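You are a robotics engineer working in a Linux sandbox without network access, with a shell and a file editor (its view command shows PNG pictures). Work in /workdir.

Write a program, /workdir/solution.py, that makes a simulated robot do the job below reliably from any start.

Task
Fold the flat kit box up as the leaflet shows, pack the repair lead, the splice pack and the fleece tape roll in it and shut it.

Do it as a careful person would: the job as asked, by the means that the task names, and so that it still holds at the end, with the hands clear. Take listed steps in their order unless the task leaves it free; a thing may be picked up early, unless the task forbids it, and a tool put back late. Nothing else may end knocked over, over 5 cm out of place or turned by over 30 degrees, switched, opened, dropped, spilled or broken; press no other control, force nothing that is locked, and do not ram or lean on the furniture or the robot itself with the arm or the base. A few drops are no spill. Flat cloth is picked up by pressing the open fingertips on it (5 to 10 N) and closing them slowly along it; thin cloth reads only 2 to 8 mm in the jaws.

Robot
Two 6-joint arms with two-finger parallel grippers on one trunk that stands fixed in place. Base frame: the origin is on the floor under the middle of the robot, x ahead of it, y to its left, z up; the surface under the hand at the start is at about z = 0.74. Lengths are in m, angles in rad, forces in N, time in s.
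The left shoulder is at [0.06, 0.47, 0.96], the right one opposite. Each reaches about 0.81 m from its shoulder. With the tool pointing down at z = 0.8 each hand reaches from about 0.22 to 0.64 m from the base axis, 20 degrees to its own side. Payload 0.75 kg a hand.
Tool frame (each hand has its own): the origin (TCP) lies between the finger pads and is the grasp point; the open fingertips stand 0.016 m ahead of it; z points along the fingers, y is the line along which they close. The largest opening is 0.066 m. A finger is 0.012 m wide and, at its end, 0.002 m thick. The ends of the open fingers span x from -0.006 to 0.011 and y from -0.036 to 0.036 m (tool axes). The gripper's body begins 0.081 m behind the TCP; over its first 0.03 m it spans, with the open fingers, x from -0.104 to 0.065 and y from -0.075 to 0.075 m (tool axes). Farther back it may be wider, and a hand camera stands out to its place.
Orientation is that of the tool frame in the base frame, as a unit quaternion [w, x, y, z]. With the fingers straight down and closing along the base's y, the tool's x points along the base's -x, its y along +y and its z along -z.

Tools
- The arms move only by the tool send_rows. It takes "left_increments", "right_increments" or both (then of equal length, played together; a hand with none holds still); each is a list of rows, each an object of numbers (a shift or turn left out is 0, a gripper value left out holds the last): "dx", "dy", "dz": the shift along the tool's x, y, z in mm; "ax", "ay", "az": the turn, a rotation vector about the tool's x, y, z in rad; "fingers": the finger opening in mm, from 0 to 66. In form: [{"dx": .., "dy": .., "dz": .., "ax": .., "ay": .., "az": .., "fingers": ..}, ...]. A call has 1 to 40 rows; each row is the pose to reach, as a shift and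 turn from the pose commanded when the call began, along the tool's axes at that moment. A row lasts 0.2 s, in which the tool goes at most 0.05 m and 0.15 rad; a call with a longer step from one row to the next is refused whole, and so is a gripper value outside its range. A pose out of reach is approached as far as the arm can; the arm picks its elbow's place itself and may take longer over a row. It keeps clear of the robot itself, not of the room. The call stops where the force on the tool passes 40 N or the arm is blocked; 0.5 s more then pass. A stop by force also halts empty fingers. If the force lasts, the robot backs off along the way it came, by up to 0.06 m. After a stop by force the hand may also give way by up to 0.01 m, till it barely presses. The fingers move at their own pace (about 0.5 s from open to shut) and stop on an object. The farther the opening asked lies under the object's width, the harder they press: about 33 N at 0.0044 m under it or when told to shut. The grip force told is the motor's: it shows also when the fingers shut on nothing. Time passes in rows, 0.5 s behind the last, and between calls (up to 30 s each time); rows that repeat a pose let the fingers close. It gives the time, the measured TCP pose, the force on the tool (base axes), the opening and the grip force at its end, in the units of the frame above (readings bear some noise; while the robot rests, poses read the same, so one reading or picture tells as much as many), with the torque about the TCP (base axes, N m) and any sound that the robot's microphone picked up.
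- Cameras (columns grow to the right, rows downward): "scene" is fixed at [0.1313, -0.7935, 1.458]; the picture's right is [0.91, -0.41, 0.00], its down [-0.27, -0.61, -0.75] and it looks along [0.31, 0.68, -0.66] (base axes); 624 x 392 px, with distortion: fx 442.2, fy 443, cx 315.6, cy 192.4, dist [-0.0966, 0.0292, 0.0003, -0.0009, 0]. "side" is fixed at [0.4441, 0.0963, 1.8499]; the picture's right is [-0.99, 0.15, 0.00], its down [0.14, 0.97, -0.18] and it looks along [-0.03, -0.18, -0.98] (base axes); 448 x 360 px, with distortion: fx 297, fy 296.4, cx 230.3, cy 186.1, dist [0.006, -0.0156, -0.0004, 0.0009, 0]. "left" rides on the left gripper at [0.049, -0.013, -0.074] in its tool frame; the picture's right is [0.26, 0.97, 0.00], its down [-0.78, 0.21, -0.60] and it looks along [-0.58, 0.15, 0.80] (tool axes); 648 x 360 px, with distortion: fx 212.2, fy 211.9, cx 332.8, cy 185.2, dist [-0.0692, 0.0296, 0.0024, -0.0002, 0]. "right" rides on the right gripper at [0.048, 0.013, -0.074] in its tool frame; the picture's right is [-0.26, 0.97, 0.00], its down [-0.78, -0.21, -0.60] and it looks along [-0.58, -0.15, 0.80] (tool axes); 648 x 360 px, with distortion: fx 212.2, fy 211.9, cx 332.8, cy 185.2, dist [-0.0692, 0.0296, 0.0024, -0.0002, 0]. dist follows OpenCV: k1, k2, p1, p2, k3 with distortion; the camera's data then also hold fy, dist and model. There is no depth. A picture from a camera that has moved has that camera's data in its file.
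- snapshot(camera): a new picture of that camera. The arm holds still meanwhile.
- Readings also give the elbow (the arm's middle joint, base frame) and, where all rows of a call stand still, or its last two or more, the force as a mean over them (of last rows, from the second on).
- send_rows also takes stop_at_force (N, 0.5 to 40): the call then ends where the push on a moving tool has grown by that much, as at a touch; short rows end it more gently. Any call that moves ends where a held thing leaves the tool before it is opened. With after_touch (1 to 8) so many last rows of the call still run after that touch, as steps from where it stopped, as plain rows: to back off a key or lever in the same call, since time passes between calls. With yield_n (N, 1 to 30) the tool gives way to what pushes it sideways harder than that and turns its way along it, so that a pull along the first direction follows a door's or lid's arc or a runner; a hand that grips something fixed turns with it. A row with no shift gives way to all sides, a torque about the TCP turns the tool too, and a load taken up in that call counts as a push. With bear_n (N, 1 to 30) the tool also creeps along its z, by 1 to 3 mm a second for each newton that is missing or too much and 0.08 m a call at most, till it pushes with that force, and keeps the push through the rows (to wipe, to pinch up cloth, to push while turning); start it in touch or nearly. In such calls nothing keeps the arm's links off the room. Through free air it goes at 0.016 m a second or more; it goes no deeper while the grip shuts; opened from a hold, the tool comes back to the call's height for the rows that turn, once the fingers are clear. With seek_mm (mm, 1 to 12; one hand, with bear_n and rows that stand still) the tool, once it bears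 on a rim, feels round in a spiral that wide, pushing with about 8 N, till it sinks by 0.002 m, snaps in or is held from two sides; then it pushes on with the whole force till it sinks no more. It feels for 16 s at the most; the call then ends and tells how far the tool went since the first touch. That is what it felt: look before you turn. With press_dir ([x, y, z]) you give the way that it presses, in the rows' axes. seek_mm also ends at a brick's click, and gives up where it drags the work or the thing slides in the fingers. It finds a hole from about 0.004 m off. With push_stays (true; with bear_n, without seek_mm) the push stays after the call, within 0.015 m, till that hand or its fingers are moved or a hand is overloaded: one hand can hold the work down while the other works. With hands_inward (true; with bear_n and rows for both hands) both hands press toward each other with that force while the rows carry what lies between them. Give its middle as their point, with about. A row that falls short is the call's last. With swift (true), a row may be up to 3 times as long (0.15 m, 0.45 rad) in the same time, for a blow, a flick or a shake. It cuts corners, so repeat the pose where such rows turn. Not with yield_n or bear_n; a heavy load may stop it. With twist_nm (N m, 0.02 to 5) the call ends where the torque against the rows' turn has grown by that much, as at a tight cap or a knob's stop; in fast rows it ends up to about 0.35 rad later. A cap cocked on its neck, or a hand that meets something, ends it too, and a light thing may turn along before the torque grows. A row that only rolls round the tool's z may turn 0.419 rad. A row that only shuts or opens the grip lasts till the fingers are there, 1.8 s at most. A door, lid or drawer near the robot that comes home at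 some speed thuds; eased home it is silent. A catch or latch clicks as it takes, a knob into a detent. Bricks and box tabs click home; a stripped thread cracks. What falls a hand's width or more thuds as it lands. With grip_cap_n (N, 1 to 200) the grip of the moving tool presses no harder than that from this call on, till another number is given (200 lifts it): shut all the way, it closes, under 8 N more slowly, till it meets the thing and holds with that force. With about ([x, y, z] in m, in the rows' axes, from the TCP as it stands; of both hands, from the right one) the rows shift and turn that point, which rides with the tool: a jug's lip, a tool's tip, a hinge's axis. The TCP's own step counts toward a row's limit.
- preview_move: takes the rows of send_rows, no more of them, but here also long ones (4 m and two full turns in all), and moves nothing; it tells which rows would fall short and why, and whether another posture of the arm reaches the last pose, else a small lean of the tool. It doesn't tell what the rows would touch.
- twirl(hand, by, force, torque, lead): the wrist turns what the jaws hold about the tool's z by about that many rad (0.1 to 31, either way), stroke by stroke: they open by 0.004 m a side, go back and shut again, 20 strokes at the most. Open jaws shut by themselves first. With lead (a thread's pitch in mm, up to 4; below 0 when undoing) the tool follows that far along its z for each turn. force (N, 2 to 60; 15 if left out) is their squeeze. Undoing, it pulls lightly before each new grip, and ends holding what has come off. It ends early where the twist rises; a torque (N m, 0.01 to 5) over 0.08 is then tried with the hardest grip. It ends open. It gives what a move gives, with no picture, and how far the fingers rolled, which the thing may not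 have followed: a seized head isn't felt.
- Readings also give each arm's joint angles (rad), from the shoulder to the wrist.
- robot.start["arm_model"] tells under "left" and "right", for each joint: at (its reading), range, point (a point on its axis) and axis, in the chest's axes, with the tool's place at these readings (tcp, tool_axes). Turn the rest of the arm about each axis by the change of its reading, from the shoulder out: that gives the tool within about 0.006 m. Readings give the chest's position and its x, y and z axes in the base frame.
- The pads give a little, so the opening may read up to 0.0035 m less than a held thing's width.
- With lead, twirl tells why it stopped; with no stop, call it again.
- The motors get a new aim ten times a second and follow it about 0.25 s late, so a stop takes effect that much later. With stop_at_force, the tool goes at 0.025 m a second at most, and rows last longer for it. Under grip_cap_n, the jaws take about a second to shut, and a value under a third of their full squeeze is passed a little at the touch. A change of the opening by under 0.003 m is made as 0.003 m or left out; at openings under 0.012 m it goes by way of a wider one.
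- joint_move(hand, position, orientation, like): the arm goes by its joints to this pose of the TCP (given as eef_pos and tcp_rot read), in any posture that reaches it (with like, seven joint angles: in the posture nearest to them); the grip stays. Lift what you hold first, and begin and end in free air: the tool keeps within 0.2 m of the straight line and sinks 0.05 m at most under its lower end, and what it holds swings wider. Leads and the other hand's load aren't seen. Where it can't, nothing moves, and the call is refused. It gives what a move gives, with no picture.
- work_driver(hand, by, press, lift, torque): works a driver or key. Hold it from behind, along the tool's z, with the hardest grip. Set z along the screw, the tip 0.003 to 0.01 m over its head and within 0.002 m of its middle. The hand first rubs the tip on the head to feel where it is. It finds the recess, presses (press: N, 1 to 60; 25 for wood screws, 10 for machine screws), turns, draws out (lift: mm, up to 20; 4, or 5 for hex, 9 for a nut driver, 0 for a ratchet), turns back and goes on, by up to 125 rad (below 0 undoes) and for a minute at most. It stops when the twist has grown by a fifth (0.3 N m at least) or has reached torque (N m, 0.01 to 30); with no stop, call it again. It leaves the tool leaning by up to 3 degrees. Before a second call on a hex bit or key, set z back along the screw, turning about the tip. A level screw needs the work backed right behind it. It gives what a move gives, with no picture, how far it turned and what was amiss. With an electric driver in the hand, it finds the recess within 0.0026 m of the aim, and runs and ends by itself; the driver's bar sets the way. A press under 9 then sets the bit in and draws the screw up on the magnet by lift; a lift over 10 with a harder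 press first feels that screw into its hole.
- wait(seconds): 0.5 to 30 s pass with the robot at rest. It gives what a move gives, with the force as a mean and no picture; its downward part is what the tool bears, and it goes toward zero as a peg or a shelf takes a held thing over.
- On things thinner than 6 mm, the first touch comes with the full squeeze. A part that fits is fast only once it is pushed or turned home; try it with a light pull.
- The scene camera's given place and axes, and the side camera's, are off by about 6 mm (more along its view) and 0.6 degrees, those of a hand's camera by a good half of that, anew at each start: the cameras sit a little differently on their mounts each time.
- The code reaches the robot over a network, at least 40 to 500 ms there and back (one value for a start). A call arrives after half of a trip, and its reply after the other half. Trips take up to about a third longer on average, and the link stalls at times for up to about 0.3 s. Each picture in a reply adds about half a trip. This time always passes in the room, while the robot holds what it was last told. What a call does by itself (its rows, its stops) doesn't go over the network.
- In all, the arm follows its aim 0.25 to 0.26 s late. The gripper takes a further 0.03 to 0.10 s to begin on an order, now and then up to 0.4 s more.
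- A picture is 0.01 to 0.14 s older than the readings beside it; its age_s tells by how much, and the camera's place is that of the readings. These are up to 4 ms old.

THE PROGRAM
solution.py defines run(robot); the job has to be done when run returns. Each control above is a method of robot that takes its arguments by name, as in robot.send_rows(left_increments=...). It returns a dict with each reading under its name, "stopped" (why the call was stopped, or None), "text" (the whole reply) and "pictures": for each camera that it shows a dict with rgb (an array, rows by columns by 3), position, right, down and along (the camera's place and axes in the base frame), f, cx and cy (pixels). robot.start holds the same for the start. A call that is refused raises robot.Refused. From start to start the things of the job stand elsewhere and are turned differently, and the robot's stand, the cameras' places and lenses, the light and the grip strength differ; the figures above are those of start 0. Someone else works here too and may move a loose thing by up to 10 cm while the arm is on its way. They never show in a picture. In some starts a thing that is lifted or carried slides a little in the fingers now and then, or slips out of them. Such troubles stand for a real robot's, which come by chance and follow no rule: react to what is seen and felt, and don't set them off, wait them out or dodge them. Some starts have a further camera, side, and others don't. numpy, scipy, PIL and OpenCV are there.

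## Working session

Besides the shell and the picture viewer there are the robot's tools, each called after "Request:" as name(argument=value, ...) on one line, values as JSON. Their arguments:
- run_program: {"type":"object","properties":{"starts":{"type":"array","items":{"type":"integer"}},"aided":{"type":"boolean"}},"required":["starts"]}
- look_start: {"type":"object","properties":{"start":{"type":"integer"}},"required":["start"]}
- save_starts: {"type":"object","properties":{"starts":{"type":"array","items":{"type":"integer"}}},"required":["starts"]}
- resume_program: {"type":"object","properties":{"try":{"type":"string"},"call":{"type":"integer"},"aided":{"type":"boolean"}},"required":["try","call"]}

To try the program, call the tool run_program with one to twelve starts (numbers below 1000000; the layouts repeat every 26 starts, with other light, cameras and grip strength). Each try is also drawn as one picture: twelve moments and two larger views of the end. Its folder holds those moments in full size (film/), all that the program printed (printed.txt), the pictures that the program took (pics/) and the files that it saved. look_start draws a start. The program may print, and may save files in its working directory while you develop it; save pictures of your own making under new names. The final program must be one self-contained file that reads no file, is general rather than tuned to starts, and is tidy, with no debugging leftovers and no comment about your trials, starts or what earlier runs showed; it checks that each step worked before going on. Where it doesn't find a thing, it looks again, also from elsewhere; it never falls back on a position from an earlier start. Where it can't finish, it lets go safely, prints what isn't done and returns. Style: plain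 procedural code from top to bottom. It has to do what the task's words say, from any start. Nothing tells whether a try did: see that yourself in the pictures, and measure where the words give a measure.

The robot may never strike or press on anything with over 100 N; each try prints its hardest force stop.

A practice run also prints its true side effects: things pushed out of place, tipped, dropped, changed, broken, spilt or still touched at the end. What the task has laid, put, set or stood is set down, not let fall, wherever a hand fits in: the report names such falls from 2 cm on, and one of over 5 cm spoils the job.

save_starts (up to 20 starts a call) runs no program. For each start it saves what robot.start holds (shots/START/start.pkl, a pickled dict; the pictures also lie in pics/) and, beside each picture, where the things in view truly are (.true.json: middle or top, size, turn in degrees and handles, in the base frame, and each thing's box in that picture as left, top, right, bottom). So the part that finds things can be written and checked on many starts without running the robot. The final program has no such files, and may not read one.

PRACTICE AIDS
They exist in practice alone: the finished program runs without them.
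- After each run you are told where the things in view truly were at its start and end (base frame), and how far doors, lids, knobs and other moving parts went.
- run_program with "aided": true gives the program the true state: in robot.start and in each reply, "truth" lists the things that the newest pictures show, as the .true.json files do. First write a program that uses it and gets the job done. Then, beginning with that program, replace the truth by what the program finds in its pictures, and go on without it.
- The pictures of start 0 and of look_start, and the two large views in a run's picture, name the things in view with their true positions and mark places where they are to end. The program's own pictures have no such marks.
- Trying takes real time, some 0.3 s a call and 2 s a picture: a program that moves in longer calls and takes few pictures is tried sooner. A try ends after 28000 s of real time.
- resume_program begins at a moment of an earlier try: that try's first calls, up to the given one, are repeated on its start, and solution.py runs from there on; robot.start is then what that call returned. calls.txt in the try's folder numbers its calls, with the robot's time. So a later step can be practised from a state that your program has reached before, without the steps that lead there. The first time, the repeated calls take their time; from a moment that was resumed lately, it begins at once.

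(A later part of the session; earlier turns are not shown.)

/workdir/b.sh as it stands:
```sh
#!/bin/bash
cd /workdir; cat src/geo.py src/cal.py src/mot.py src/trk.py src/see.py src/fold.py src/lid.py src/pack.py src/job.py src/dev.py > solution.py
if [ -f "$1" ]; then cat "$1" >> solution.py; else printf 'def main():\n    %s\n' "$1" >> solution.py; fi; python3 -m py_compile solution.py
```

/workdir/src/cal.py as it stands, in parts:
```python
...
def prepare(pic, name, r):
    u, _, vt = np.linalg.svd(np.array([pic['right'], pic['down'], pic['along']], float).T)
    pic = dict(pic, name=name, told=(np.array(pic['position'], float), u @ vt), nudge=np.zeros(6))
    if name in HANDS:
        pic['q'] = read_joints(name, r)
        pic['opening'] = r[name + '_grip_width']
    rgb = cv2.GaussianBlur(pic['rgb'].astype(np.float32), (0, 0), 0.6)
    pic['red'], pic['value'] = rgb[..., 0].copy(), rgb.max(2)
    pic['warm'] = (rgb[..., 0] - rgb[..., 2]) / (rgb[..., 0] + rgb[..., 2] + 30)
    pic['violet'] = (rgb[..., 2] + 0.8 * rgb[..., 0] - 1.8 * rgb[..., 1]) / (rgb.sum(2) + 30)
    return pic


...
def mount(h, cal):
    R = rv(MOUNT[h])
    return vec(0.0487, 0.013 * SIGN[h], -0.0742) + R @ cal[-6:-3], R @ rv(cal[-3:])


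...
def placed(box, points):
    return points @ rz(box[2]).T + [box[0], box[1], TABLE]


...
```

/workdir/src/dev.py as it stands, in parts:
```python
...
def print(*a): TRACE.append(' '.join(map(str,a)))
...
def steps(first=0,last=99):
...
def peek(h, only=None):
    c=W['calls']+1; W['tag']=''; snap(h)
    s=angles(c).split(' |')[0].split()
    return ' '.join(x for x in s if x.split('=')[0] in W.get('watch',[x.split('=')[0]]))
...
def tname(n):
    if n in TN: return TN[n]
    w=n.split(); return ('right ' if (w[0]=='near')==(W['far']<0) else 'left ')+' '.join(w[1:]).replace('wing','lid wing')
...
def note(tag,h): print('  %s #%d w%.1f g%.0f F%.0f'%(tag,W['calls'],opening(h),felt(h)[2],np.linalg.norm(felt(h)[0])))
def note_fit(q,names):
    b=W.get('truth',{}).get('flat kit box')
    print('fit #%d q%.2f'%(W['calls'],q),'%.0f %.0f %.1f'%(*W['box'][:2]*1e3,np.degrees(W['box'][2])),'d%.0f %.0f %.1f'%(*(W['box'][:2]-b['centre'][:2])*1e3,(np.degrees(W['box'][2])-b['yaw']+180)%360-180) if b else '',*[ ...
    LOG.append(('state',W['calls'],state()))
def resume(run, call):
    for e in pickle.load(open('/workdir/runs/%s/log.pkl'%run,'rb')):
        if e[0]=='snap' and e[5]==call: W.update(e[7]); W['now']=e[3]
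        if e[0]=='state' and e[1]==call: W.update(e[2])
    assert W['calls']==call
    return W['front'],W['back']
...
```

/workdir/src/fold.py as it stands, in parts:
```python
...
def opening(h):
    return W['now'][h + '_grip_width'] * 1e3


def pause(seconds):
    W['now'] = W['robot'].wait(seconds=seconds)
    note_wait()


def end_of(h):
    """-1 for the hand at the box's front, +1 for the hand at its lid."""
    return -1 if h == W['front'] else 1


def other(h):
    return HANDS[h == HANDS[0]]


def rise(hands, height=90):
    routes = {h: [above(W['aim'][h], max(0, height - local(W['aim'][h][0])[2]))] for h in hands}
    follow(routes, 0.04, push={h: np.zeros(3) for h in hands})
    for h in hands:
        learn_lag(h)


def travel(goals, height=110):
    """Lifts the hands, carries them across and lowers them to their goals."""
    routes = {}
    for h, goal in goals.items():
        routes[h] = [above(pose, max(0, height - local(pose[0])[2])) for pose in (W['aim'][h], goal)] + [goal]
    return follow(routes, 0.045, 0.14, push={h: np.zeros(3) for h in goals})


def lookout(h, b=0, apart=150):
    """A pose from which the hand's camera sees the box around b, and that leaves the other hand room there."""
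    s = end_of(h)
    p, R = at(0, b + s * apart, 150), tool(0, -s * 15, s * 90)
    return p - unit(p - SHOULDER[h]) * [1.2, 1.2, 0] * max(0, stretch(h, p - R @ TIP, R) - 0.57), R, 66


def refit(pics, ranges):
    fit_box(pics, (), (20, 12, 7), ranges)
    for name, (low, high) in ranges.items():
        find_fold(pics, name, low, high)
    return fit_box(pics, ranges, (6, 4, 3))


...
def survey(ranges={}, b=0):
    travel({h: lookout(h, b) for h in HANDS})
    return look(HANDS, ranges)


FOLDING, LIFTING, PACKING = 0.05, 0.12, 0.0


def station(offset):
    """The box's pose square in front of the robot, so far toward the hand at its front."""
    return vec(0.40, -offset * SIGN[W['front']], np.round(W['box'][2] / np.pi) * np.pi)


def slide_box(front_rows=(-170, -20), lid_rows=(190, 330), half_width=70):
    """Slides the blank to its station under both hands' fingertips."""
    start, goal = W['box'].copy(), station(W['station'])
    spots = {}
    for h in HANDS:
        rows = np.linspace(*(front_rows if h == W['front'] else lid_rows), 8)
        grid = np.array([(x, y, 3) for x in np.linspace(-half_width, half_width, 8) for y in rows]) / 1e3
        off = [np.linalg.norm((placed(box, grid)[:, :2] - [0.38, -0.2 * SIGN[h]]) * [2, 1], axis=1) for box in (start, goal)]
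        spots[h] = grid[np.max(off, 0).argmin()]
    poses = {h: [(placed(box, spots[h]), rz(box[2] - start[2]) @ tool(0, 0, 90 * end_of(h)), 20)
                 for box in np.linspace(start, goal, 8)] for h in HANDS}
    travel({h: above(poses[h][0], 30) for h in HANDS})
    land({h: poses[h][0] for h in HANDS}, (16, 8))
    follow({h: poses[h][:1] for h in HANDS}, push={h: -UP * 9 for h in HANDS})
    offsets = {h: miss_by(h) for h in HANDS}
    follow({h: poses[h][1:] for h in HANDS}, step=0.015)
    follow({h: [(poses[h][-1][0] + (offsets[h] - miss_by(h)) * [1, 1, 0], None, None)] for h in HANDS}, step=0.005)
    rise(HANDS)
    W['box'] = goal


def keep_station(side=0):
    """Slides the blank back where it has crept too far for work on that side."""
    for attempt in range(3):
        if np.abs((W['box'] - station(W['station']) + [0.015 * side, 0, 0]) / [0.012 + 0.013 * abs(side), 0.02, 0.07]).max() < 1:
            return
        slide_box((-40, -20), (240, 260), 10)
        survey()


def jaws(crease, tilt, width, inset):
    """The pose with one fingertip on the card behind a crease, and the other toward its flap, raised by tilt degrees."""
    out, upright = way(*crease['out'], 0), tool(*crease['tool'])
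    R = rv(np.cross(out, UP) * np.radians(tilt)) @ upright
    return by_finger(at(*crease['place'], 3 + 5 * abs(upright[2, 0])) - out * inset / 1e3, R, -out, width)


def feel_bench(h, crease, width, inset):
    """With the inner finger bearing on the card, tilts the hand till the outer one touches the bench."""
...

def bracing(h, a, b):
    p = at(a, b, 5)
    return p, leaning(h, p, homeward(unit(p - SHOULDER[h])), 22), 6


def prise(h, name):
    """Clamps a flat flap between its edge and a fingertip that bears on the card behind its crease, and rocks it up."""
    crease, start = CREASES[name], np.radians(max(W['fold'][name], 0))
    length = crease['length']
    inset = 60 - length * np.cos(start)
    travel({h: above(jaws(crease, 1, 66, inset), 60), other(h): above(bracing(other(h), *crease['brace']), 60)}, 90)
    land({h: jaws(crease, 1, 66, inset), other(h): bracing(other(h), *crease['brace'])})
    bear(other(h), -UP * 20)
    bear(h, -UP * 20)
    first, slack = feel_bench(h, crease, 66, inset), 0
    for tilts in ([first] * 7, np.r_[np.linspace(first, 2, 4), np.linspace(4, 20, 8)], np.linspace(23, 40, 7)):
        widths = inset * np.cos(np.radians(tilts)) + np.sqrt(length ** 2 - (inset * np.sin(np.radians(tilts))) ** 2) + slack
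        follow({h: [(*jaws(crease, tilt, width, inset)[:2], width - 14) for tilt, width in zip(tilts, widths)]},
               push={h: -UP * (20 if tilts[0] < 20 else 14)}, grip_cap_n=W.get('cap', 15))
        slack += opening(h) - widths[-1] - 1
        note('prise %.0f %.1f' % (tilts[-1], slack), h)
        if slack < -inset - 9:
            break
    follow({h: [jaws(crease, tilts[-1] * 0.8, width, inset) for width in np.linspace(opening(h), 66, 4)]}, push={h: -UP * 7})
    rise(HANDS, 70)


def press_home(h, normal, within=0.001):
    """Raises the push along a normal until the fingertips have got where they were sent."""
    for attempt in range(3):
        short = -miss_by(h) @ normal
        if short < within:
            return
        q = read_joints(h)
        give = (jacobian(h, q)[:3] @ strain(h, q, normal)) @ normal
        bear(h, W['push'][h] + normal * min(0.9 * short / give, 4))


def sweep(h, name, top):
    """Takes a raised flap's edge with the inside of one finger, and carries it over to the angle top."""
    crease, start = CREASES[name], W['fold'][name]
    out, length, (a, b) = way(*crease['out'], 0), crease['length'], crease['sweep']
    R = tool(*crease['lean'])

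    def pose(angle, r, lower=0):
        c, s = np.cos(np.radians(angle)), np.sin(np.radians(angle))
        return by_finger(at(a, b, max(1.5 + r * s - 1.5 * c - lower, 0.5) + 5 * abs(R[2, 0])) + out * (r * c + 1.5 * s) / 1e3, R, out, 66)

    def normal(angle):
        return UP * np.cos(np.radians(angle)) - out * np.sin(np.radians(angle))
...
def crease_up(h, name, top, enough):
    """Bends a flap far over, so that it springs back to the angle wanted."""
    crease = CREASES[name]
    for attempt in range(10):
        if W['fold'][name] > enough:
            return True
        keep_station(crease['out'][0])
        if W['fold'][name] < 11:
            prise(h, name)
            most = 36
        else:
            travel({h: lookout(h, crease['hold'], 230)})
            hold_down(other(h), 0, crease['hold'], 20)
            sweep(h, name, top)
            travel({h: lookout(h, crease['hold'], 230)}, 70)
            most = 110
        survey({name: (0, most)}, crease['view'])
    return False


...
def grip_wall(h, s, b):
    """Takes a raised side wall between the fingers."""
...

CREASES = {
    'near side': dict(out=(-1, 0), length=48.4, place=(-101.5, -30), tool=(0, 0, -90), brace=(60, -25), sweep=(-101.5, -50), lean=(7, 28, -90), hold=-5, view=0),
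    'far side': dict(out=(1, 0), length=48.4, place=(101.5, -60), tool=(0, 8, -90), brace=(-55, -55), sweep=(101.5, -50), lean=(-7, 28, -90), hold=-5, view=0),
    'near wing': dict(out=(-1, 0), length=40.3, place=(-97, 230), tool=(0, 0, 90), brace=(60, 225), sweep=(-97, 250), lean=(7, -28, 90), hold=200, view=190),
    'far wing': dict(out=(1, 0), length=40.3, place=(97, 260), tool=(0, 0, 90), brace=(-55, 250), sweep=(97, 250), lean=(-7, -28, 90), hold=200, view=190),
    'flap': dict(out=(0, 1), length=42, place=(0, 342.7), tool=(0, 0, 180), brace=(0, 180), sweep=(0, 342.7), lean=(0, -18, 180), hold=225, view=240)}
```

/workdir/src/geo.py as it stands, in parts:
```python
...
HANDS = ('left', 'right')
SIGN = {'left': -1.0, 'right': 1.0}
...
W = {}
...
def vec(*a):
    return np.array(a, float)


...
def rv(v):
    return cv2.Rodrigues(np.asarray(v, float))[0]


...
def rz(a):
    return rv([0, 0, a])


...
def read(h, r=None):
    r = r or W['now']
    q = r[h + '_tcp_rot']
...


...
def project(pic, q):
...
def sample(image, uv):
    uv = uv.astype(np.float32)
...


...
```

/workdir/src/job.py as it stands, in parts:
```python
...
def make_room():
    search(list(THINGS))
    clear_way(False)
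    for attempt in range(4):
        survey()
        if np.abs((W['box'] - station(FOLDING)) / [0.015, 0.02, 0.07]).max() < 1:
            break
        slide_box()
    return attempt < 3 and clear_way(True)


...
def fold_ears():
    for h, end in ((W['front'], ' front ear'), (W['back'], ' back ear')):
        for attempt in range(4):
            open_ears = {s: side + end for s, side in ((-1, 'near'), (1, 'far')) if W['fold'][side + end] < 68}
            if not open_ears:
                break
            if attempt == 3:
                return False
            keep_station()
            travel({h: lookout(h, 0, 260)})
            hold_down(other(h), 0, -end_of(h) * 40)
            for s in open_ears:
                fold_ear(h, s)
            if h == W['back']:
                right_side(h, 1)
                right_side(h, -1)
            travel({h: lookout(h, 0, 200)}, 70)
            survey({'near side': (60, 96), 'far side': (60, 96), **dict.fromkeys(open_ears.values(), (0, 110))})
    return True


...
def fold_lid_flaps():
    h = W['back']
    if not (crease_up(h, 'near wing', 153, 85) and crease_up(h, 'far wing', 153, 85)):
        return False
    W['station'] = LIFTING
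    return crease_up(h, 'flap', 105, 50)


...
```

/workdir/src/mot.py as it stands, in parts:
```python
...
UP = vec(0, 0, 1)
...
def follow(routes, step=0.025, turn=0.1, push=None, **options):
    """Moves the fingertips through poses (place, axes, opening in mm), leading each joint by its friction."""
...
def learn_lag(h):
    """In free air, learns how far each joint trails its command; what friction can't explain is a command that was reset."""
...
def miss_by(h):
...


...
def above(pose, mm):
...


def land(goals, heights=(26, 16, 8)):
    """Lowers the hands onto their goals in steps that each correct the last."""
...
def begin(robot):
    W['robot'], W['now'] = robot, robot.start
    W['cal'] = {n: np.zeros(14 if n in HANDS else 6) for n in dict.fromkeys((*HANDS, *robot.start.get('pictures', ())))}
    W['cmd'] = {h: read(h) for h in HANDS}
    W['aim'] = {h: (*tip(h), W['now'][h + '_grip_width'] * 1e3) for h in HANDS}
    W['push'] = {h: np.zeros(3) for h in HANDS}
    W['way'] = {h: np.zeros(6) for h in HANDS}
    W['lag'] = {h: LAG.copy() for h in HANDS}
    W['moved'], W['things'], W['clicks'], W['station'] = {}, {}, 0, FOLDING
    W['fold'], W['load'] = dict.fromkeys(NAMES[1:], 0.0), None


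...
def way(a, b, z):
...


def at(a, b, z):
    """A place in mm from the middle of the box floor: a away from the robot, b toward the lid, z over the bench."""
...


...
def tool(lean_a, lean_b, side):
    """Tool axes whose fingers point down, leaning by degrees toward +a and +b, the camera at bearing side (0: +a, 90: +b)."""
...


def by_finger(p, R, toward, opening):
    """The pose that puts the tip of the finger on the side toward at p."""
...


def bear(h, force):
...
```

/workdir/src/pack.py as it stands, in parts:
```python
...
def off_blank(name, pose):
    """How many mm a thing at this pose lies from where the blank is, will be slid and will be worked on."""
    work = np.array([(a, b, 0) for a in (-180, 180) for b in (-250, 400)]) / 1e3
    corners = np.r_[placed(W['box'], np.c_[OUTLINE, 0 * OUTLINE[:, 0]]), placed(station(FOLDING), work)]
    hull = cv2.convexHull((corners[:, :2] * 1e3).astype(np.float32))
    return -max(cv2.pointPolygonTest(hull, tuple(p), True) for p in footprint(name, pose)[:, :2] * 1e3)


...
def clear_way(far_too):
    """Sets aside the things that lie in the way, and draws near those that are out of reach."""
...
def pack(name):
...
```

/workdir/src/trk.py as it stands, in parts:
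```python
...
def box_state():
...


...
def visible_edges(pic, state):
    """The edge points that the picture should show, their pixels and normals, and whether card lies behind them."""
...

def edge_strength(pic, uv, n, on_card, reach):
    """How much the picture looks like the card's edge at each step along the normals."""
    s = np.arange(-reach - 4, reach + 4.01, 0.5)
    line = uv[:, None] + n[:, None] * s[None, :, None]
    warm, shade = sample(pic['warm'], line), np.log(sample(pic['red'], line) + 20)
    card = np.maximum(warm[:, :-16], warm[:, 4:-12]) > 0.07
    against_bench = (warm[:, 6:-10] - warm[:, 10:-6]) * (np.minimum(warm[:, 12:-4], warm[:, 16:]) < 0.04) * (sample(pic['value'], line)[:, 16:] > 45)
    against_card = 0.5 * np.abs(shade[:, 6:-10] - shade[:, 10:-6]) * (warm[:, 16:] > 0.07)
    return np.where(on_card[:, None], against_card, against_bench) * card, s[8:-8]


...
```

View /workdir/v/a.jpg

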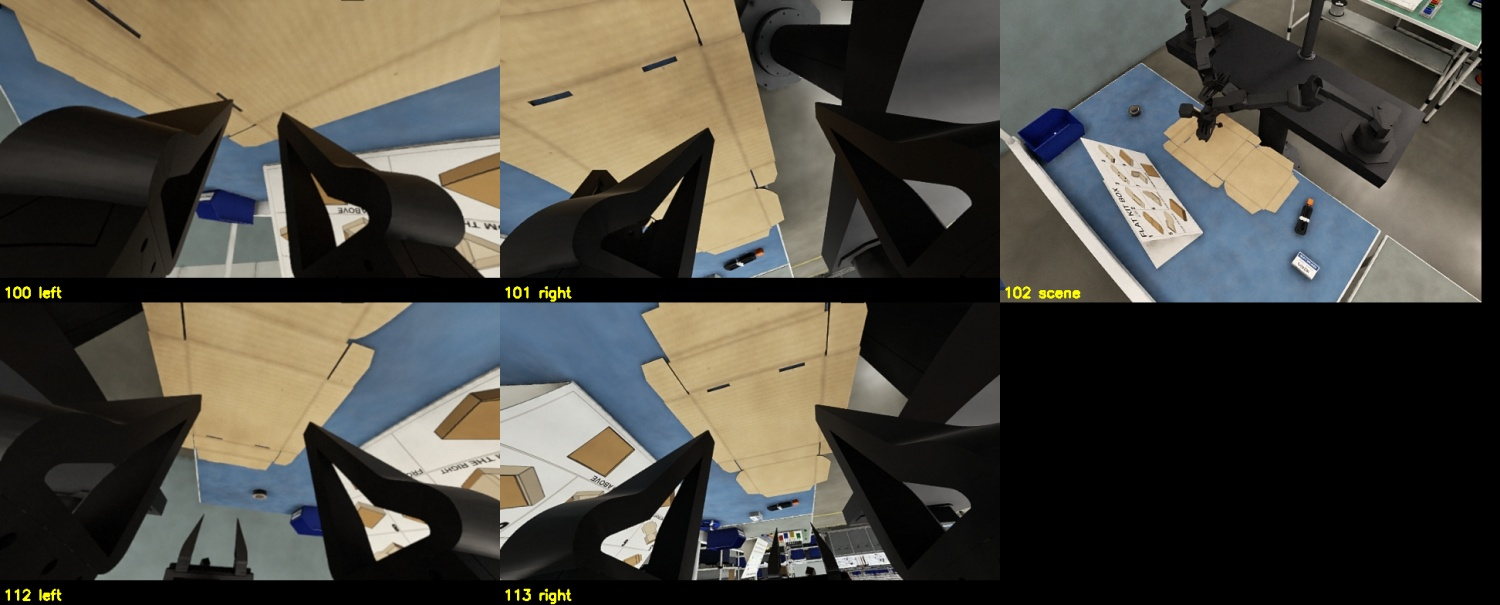

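```bash
cd /workdir && sed -n 70,183p src/cal.py | grep -n -E "value|def " ; grep -n "'value'" src/*.py | grep -v -E 'src/(e[0-9]|vis0|lib0)' | cut -c1-170
```

```text
7:def finger_targets(pic, cal, reach):
14:    value = sample(pic['value'], uv[:, None] + n[:, None] * s[None, :, None])
15:    ok, shift = peak((value[:, 6:-2] - value[:, 2:-6]) * (value[:, :-8] < 70), s[4:-4], 20)
19:def peak(rise, s, least):
28:def placed(box, points):
32:def find_blank(pics):
56:def edge_targets(pic, cam, points, normals, reach):
71:def linearise(miss, y):
76:def calibrate(pics, reaches):
95:            def miss(y):
src/cal.py:36:    pic['red'], pic['value'] = rgb[..., 0].copy(), rgb.max(2)
src/cal.py:83:    value = sample(pic['value'], uv[:, None] + n[:, None] * s[None, :, None])
src/see.py:11:    mask = np.ones(pic['value'].shape, np.float32)
src/see.py:25:        warm, value, known = pic['warm'], pic['value'], unhidden(pic)
src/trk.py:110:    against_bench = (warm[:, 6:-10] - warm[:, 10:-6]) * (np.minimum(warm[:, 12:-4], warm[:, 16:]) < 0.04) * (sample(pic['value'], line)[:, 16:] > 45)
src/trk.py:169:    cards = [((pic['warm'] > 0.1) * (pic['red'] > 60) - 2 * (pic['warm'] < -0.12) * (pic['value'] > 60)).astype(np.float32) for pic in pics]
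```

```bash
cd /workdir && python3 - <<'E'
import re
s=open('src/trk.py').read()
s=s.replace('''def edge_strength(pic, uv, n, on_card, reach):''','''def own_arms(pic):
    """The dark pixels that may be the robot's hands, in front of the card."""
    dark = pic['value'] < 45
    if pic['name'] in HANDS:
        (c, M), fingers = mount(pic['name'], W['cal'][pic['name']]), np.zeros(dark.shape, np.uint8)
        for side in (1, -1):
            corners = [(0.0035 + x * (0.008 + 0.4 * d), side * (pic['opening'] / 2 - 0.002 + y * (0.007 + 0.5 * d)), 0.018 - d)
                       for d in (0, 0.04, 0.075) for x in (-1, 1) for y in (0, 1)]
            cv2.fillConvexPoly(fingers, cv2.convexHull(project(pic, (corners - c) @ M).astype(np.int32)), 1)
        dark &= fingers > 0
    return dark.astype(np.float32)


def edge_strength(pic, uv, n, on_card, reach):''')
s=s.replace('''    s = np.arange(-reach - 4, reach + 4.01, 0.5)
''','''    if 'arms' not in pic:
        pic['arms'] = own_arms(pic)
    s = np.arange(-reach - 4, reach + 4.01, 0.5)
''')
s=s.replace("(sample(pic['value'], line)[:, 16:] > 45)","(sample(pic['arms'], line)[:, 16:] < 0.5)")
open('src/trk.py','w').write(s)
E
cat > an_t.py <<'E'
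# usage: an_t.py run calls(comma) 'ranges' : refit offline and draw overlay
import pickle,sys
for f in ('geo','cal','mot','trk','see','fold'): exec(open('src/%s.py'%f).read())
L=pickle.load(open(sys.argv[1]+'/log.pkl','rb')); calls=[int(x) for x in sys.argv[2].split(',')]; ranges=eval(sys.argv[3]) if len(sys.argv)>3 else {}
pics=[]
for e in L:
    if e[0]=='snap' and e[5] in calls:
        if not pics: W.update(e[7])
        pics.append(prepare(e[2],e[1],e[3]))
        T={t['name']:t.get('now') for t in (e[4] or []) if t.get('now')}
if len(sys.argv)>4: W['fold'].update(eval(sys.argv[4]))
q=refit(pics,ranges); print('q %.2f'%q,W['box']*1e3,{k:round(v) for k,v in W['fold'].items() if abs(v)>1 or k in ranges},T)
ims=[]
for pic in pics:
    im=np.ascontiguousarray(pic['rgb'][...,::-1]).copy(); im[own_arms(pic)>0]=(90,0,90)
    for p in visible_edges(pic,box_state())[2]: cv2.circle(im,tuple(int(round(x)) for x in p),1,(0,0,255),-1)
    c=np.zeros((392,648,3),np.uint8); c[:im.shape[0],:im.shape[1]]=im; ims.append(c)
cv2.imwrite('v/a.jpg',np.hstack(ims))
E
python3 an_t.py runs/054_start10 100,101 "{'near side':(0,36)}"; python3 an_t.py runs/054_start10 112,113 "{'near side':(0,36)}" "{'near side':0}"
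```

```text
q 0.47 [425.28 -34.76  24.62] {'near side': 4} {'flat kit box right side': 0.2, 'flat kit box front wall': 0.2, 'flat kit box left front ear': 0.2, 'flat kit box right front ear': 0.2, 'flat kit box inner wall': 0.1, 'flat kit box right back ear': 0.2, 'flat kit box left back ear': 0.1}
q 0.58 [406.63 -49.35   4.94] {'near side': 8, 'far side': 1} {'flat kit box inner wall': 0.1, 'flat kit box left front ear': 0.2, 'flat kit box left back ear': 0.2, 'flat kit box right front ear': 0.2, 'flat kit box right back ear': 0.2, 'flat kit box left lid wing': 0.1, 'flat kit box right lid wing': 0.2}
```

View /workdir/v/a.jpg

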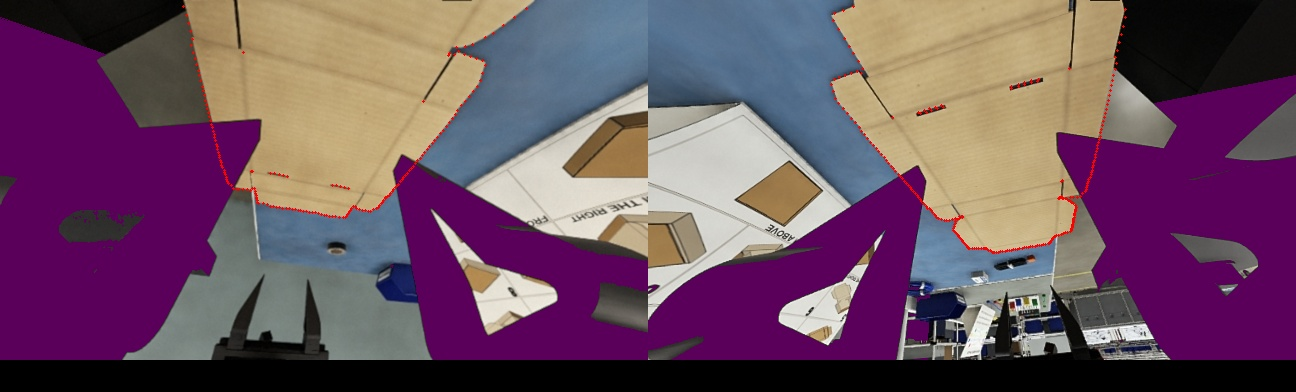

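```bash
cd /workdir && python3 - <<'E'
s=open('src/trk.py').read()
s=s.replace('''        pic['arms'] = own_arms(pic)
''','''        pic['arms'] = own_arms(pic)
''')
s=s.replace("warm, shade = sample(pic['warm'], line), np.log","warm, shade = sample(pic['tan'], line), np.log")
open('src/trk.py','w').write(s)
s=open('src/cal.py').read()
s=s.replace('''    pic['violet'] =''','''    pic['tan'] = (rgb[..., 0] - rgb[..., 2]) / (cv2.dilate(rgb[..., 0] + rgb[..., 2], np.ones((5, 5))) + 30)
    pic['violet'] =''')
open('src/cal.py','w').write(s)
E
cat > an_u.py <<'E'
# refit every logged look offline, compare with the truth
import pickle,sys,re
for f in ('geo','cal','mot','trk','see','fold','dev'): exec(open('src/%s.py'%f).read())
print=_print
if len(sys.argv)>2:
    _p=prepare
    def prepare(*a):
        p=_p(*a); p['tan']=p['warm']; return p
L=pickle.load(open(sys.argv[1]+'/log.pkl','rb')); snaps={e[5]:e for e in L if e[0]=='snap'}; out=[]; D=[]
for e in L:
    if e[0]=='state' and e[1] in snaps and e[1]-1 in snaps and snaps[e[1]][1]=='right':
        S=[snaps[e[1]-1],snaps[e[1]]]; W.update(S[0][7]); post=e[2]['fold']; T={}
        for s in S: T.update({t['name'].replace('flat kit box ',''):t for t in s[4] or []})
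        ch={n:(0,110) if max(post[n],W['fold'][n])>36 else (0,36) for n in post if abs(post[n]-W['fold'][n])>3}
        q=refit([prepare(s[2],s[1],s[3]) for s in S],ch); b=T.get('flat kit box')
        if b: D.append([*((W['box'][:2]-b['centre'][:2])*1e3),q])
        out+=['%s %.0f/%s'%(''.join(x[0] for x in n.split()),W['fold'][n],T.get(tname(n),{}).get('now','-')) for n in ch]
print(np.mean(D,0),np.std(D,0),' | '.join(out))
E
for r in 054_start10 053_start17 053_start0; do python3 an_u.py runs/$r old; python3 an_u.py runs/$r; done;  python3 an_t.py runs/054_start10 112,113 "{'near side':(0,36)}" "{'near side':0}" | cut -c1-80
```

```text
[-0.72 -1.59  0.57] [1.06 0.34 0.05] fw 13/14.0 | f 11/13.2
[-1.19 -1.57  0.57] [0.94 0.31 0.05] fw 13/14.0 | f 12/13.2
[0.5  2.41 0.61] [0.76 0.62 0.04] ns 25/- | ns 79/-
[0.43 2.21 0.63] [0.72 0.66 0.04] ns 19/- | ns 80/-
[9.13 3.01 0.7 ] [0.52 0.77 0.03] ns 9/- | ns 22/- | ns 80/- | fs 17/- | fs 82/81.9 | nfe 84/82.5 | fs 77/- | ffe 86/84.8 | ns 81/- | nbe 77/83.0 | fs 83/- | fbe 79/84.8
[9.19 2.9  0.71] [0.48 0.76 0.03] ns 7/- | ns 20/- | ns 80/- | fs 14/- | fs 83/81.9 | nfe 83/82.5 | fs 77/- | ffe 86/84.8 | ns 83/- | nbe 77/83.0 | fs 83/- | fbe 79/84.8
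q 0.60 [406.2  -49.38   5.83] {'near side': 1} {'flat kit box inner wall': 0.1, 
```

```bash
cd /workdir && python3 - <<'E'
s=open('src/fold.py').read()
a=s.index('FOLDING, LIFTING'); b=s.index('def jaws(')
s=s[:a]+'''FOLDING, LIFTING, PACKING = 0.05, 0.12, 0.0


def station(offset, x=0.40):
    """The box's pose square in front of the robot, so far toward the hand at its front."""
    return vec(x, -offset * SIGN[W['front']], np.round(W['box'][2] / np.pi) * np.pi)


def slide_box(goal, front_rows, lid_rows, half_width):
    """Slides the blank under both hands' fingertips."""
    start, spots = W['box'].copy(), {}
    for h in HANDS:
        rows = np.linspace(*(front_rows if h == W['front'] else lid_rows), 8)
        grid = np.array([(x, y, 3) for x in np.linspace(-half_width, half_width, 8) for y in rows]) / 1e3
        off = [np.linalg.norm((placed(box, grid)[:, :2] - [0.38, -0.2 * SIGN[h]]) * [2, 1], axis=1) for box in (start, goal)]
        spots[h] = grid[np.max(off, 0).argmin()]
    poses = {h: [(placed(box, spots[h]), rz(box[2] - start[2]) @ tool(0, 0, 90 * end_of(h)), 20)
                 for box in np.linspace(start, goal, 8)] for h in HANDS}
    travel({h: above(poses[h][0], 30) for h in HANDS})
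    land({h: poses[h][0] for h in HANDS}, (16, 8))
    follow({h: poses[h][:1] for h in HANDS}, push={h: -UP * 9 for h in HANDS})
    offsets = {h: miss_by(h) for h in HANDS}
    follow({h: poses[h][1:] for h in HANDS}, step=0.015)
    follow({h: [(poses[h][-1][0] + (offsets[h] - miss_by(h)) * [1, 1, 0], None, None)] for h in HANDS}, step=0.005)
    rise(HANDS)
    W['box'] = goal


def keep_station(offset, x=0.40):
    """Slides the blank to where the hands can work on it."""
    goal, flat = station(offset, x), max(W['fold'].values()) < 10
    for attempt in range(4):
        if np.abs((W['box'] - goal) / [0.012, 0.018, 0.06]).max() < 1:
            return True
        slide_box(goal, *(((-170, -20), (190, 330), 70) if flat else ((-20, 0), (240, 260), 10)))
        survey()
    return False


'''+s[b:]
a=s.index('def bracing'); b=s.index('def press_home')
s=s[:a]+'''def prise(h, name):
    """Clamps a flat flap between its edge and a fingertip that bears on the card behind its crease, and rocks it up."""
    crease, start = CREASES[name], np.radians(max(W['fold'][name], 0))
    length = crease['length']
    inset = 60 - length * np.cos(start)
    travel({h: above(jaws(crease, 1, 66, inset), 60), other(h): lookout(other(h), crease['place'][1], 300)}, 90)
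    land({h: jaws(crease, 1, 66, inset)})
    bear(h, -UP * W.get('P', 29))
    first, slack = feel_bench(h, crease, 66, inset), 0
    for tilts in ([first] * 7, np.r_[np.linspace(first, 2, 4), np.linspace(4, 20, 8)], np.linspace(23, 40, 7)):
        widths = inset * np.cos(np.radians(tilts)) + np.sqrt(length ** 2 - (inset * np.sin(np.radians(tilts))) ** 2) + slack
        follow({h: [(*jaws(crease, tilt, width, inset)[:2], width - 14) for tilt, width in zip(tilts, widths)]},
               push={h: -UP * W.get('P', 29) * (1 if tilts[0] < 20 else 0.8)}, grip_cap_n=W.get('cap', 15))
        slack += opening(h) - widths[-1] - 1
        note('prise %.0f %.1f' % (tilts[-1], slack), h)
        if slack < -inset - 9:
            break
    follow({h: [jaws(crease, tilts[-1] * 0.8, width, inset) for width in np.linspace(opening(h), 66, 4)]}, push={h: -UP * 7})
    rise([h], 70)


def let_go(h, width):
    follow({h: [(W['aim'][h][0], None, width)] * 2}, push={h: np.zeros(3)})
    rise([h], 80)


def lever(h, name):
    """Pins a flat flap to the bench, and swings the rest of the box up about its crease by a side wall."""
    crease, holder = CREASES[name], other(h)
    out, (side, b, share) = way(*crease['out'], 0), crease['handle']
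    pivot, axis = at(*crease['place'], 1.5), np.cross(UP, out)
    pin = at(*crease['place'], 5) + out * 0.013, tool(*crease['lean']), 0
    travel({h: lookout(h, b, 260)})
    if grip_wall(holder, side, b):
        travel({h: above(pin, 60)}, 80)
        land({h: pin}, (16, 8))
        bear(h, -UP * 16)
        p, R, _ = W['aim'][holder]
        arc = [(pivot + rv(axis * t) @ (p - pivot) + UP * 0.004 * t, rv(axis * t * share) @ R, 0) for t in np.radians(np.arange(0, 46, 5))]
        follow({holder: arc}, step=0.015)
        note('lever %s' % peek(h), holder)
        pause(6)
        follow({holder: arc[:-4:-1]}, step=0.015)
        follow({h: [(pin[0] + out * 0.05 + UP * 0.05, None, None)]}, push={h: np.zeros(3)})
        learn_lag(h)
        follow({holder: arc[-4::-1]}, step=0.015)
    let_go(holder, 30)


'''+s[b:]
s=s.replace("length, (a, b) = way(*crease['out'], 0), crease['length'], crease['sweep']","length, (a, b) = way(*crease['out'], 0), crease['length'], crease['place']")
s=s.replace('''        keep_station(crease['out'][0])
        if W['fold'][name] < 11:
            prise(h, name)
            most = 36
''','''        keep_station(*crease['station'])
        if W['fold'][name] < 13:
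            (lever if 'handle' in crease else prise)(h, name)
            most = 40
''')
s=s[:s.index('CREASES = {')]+'''CREASES = {
    'near side': dict(out=(-1, 0), length=48.4, place=(-101.5, -50), lean=(7, 28, -90), hold=-5, view=0, station=(FOLDING, 0.43)),
    'far side': dict(out=(1, 0), length=48.4, place=(101.5, -50), lean=(-7, 28, -90), hold=-5, view=0, station=(FOLDING, 0.40), handle=(-1, 45, 1)),
    'near wing': dict(out=(-1, 0), length=40.3, place=(-97, 250), lean=(7, -28, 90), hold=200, view=190, station=(LIFTING, 0.435), handle=(1, 0, 1)),
    'far wing': dict(out=(1, 0), length=40.3, place=(97, 250), lean=(-7, -28, 90), hold=200, view=190, station=(LIFTING, 0.40), handle=(-1, 0, 1)),
    'flap': dict(out=(0, 1), length=42, place=(0, 342.7), lean=(0, -18, 180), hold=225, view=240, station=(LIFTING, 0.40), handle=(-1, 30, 0.3))}
'''
s=s.replace("out, upright = way(*crease['out'], 0), tool(*crease['tool'])\n    R = rv(np.cross(out, UP) * np.radians(tilt)) @ upright\n    return by_finger(at(*crease['place'], 3 + 5 * abs(upright[2, 0]))","out = way(*crease['out'], 0)\n    R = rv(np.cross(out, UP) * np.radians(tilt)) @ tool(0, 0, -90)\n    return by_finger(at(*crease['place'], 3)")
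open('src/fold.py','w').write(s)
s=open('src/job.py').read()
s=s.replace('''    for attempt in range(4):
        survey()
        if np.abs((W['box'] - station(FOLDING)) / [0.015, 0.02, 0.07]).max() < 1:
            break
        slide_box()
    return attempt < 3 and clear_way(True)
''','''    survey()
    return keep_station(FOLDING, 0.43) and clear_way(True)
''')
s=s.replace("            keep_station()\n","            keep_station(FOLDING)\n").replace("W['front']\n    keep_station()","W['front']\n    keep_station(FOLDING)").replace("    keep_station()\n","    keep_station(LIFTING)\n")
s=s.replace('''    if not (crease_up(h, 'near wing', 153, 85) and crease_up(h, 'far wing', 153, 85)):
        return False
    W['station'] = LIFTING
    return crease_up(h, 'flap', 105, 50)''','''    return crease_up(h, 'near wing', 153, 85) and crease_up(h, 'far wing', 153, 85) and crease_up(h, 'flap', 105, 50)''')
open('src/job.py','w').write(s)
s=open('src/mot.py').read()
s=s.replace("W['moved'], W['things'], W['clicks'], W['station'] = {}, {}, 0, FOLDING","W['moved'], W['things'], W['clicks'] = {}, {}, 0")
open('src/mot.py','w').write(s)
s=open('src/pack.py').read()
s=s.replace("for a in (-180, 180) for b in (-250, 400)","for a in (-180, 200) for b in (-250, 400)")
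open('src/pack.py','w').write(s)
E
cat > src/e31.py <<'E'
def main():
    resume('053_start0',467); survey(); steps(5,8)
E
./b.sh src/e31.py
```

```text
(no output)
```

Request:
resume_program(try="053_start0", call=467, aided=true)

```text
start 0: the program ran to its end; ended at 1387 s after 356 calls; force stops 1, the hardest at 40 N; side effects: none; picture: runs/055_start0/film.png
truly, at the start (base frame, m): flat kit box middle [0.423, -0.054, 0.741], turned -179.0 degrees; repair lead middle [0.415, 0.324, 0.75], turned -129.0 degrees; flat kit box inside top [0.423, -0.056, 0.743], turned -179.0 degrees; splice pack middle [0.558, 0.316, 0.751], turned 127.0 degrees; fleece tape roll middle [0.518, -0.493, 0.749], turned 78.0 degrees; flat kit box inner wall middle [0.42, 0.126, 0.741], turned to 0.0 degrees (shut 90.0, open 0.0); flat kit box wall top middle [0.42, 0.099, 0.741], turned to -0.0 degrees (shut 90.0, open 0.0); flat kit box front wall middle [0.421, 0.072, 0.741], turned to -0.0 degrees (shut 90.0, open 0.0); flat kit box right front ear middle [0.295, 0.071, 0.741], turned to -0.0 degrees (shut 90.0, open 0.0); flat kit box left front ear middle [0.546, 0.076, 0.741], turned to -0.0 degrees (shut 90.0, open 0.0); flat kit box right back ear middle [0.3, -0.182, 0.741], turned to 0.0 degrees (shut 90.0, open 0.0); flat kit box right side middle [0.297, -0.057, 0.741], turned to 0.0 degrees (shut 90.0, open 0.0); flat kit box back wall middle [0.426, -0.18, 0.741], turned to -0.0 degrees (shut 90.0, open 0.0); flat kit box right lid wing middle [0.312, -0.306, 0.741], turned to 0.0 degrees (shut 90.0, open 0.0); flat kit box left side middle [0.549, -0.052, 0.741], turned to 0.0 degrees (shut 90.0, open 0.0); flat kit box lid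 middle [0.428, -0.3, 0.741], turned to 0.0 degrees (shut 90.0, open 0.0)
truly, at the end (base frame, m): flat kit box middle [0.396, 0.002, 0.741], turned 179.0 degrees; repair lead middle [0.353, 0.004, 0.753], turned 89.0 degrees; flat kit box inside top [0.396, 0.0, 0.743], turned 179.0 degrees; splice pack middle [0.439, 0.044, 0.754], turned -90.0 degrees; fleece tape roll middle [0.437, -0.048, 0.752], turned 169.0 degrees; flat kit box wall top middle [0.397, 0.101, 0.79], turned to 80.9 degrees (shut 90.0, open 0.0); flat kit box inner wall middle [0.397, 0.097, 0.767], turned to 98.2 degrees (shut 90.0, open 0.0); flat kit box front wall middle [0.397, 0.104, 0.766], turned to 89.5 degrees (shut 90.0, open 0.0); flat kit box lid flap middle [0.397, 0.092, 0.763], turned to 85.3 degrees (shut 90.0, open 0.0); flat kit box back wall middle [0.395, -0.1, 0.766], turned to 87.5 degrees (shut 90.0, open 0.0); flat kit box lid middle [0.396, -0.005, 0.786], turned to 94.4 degrees (shut 90.0, open 0.0); flat kit box right back ear middle [0.32, -0.096, 0.766], turned to 89.4 degrees (shut 90.0, open 0.0); flat kit box left back ear middle [0.47, -0.097, 0.766], turned to 89.4 degrees (shut 90.0, open 0.0); flat kit box left lid wing middle [0.491, -0.003, 0.767], turned to 96.0 degrees (shut 90.0, open 0.0); flat kit box right lid wing middle [0.3, -0.001, 0.767], turned to 92.2 degrees (shut 90.0, open 0.0); flat kit box left side middle [0.498, 0.001, 0.766], turned to 89.7 degrees (shut 90.0, open 0.0)
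truly, parts that move: flat kit box inner wall turns from 90 (shut) to 0 (open) degrees: 0 at the start, 0 to 109.7 on the way, 98.2 at the end; flat kit box wall top turns from 90 (shut) to 0 (open) degrees: -0 at the start, -0.1 to 97.4 on the way, 80.9 at the end; flat kit box front wall turns from 90 (shut) to 0 (open) degrees: -0 at the start, -0.1 to 91.4 on the way, 89.5 at the end; flat kit box right front ear turns from 90 (shut) to 0 (open) degrees: -0 at the start, -3.2 to 139.1 on the way, 89.6 at the end; flat kit box left front ear turns from 90 (shut) to 0 (open) degrees: -0 at the start, -8.1 to 143 on the way, 89.9 at the end; flat kit box right back ear turns from 90 (shut) to 0 (open) degrees: 0 at the start, -3.2 to 139.8 on the way, 89.4 at the end; flat kit box right side turns from 90 (shut) to 0 (open) degrees: 0 at the start, 0 to 136.1 on the way, 89.6 at the end; flat kit box back wall turns from 90 (shut) to 0 (open) degrees: -0 at the start, -24.9 to 90.5 on the way, 87.5 at the end
5#646 6#684 7#769 8#823 t1386 stops 0
```

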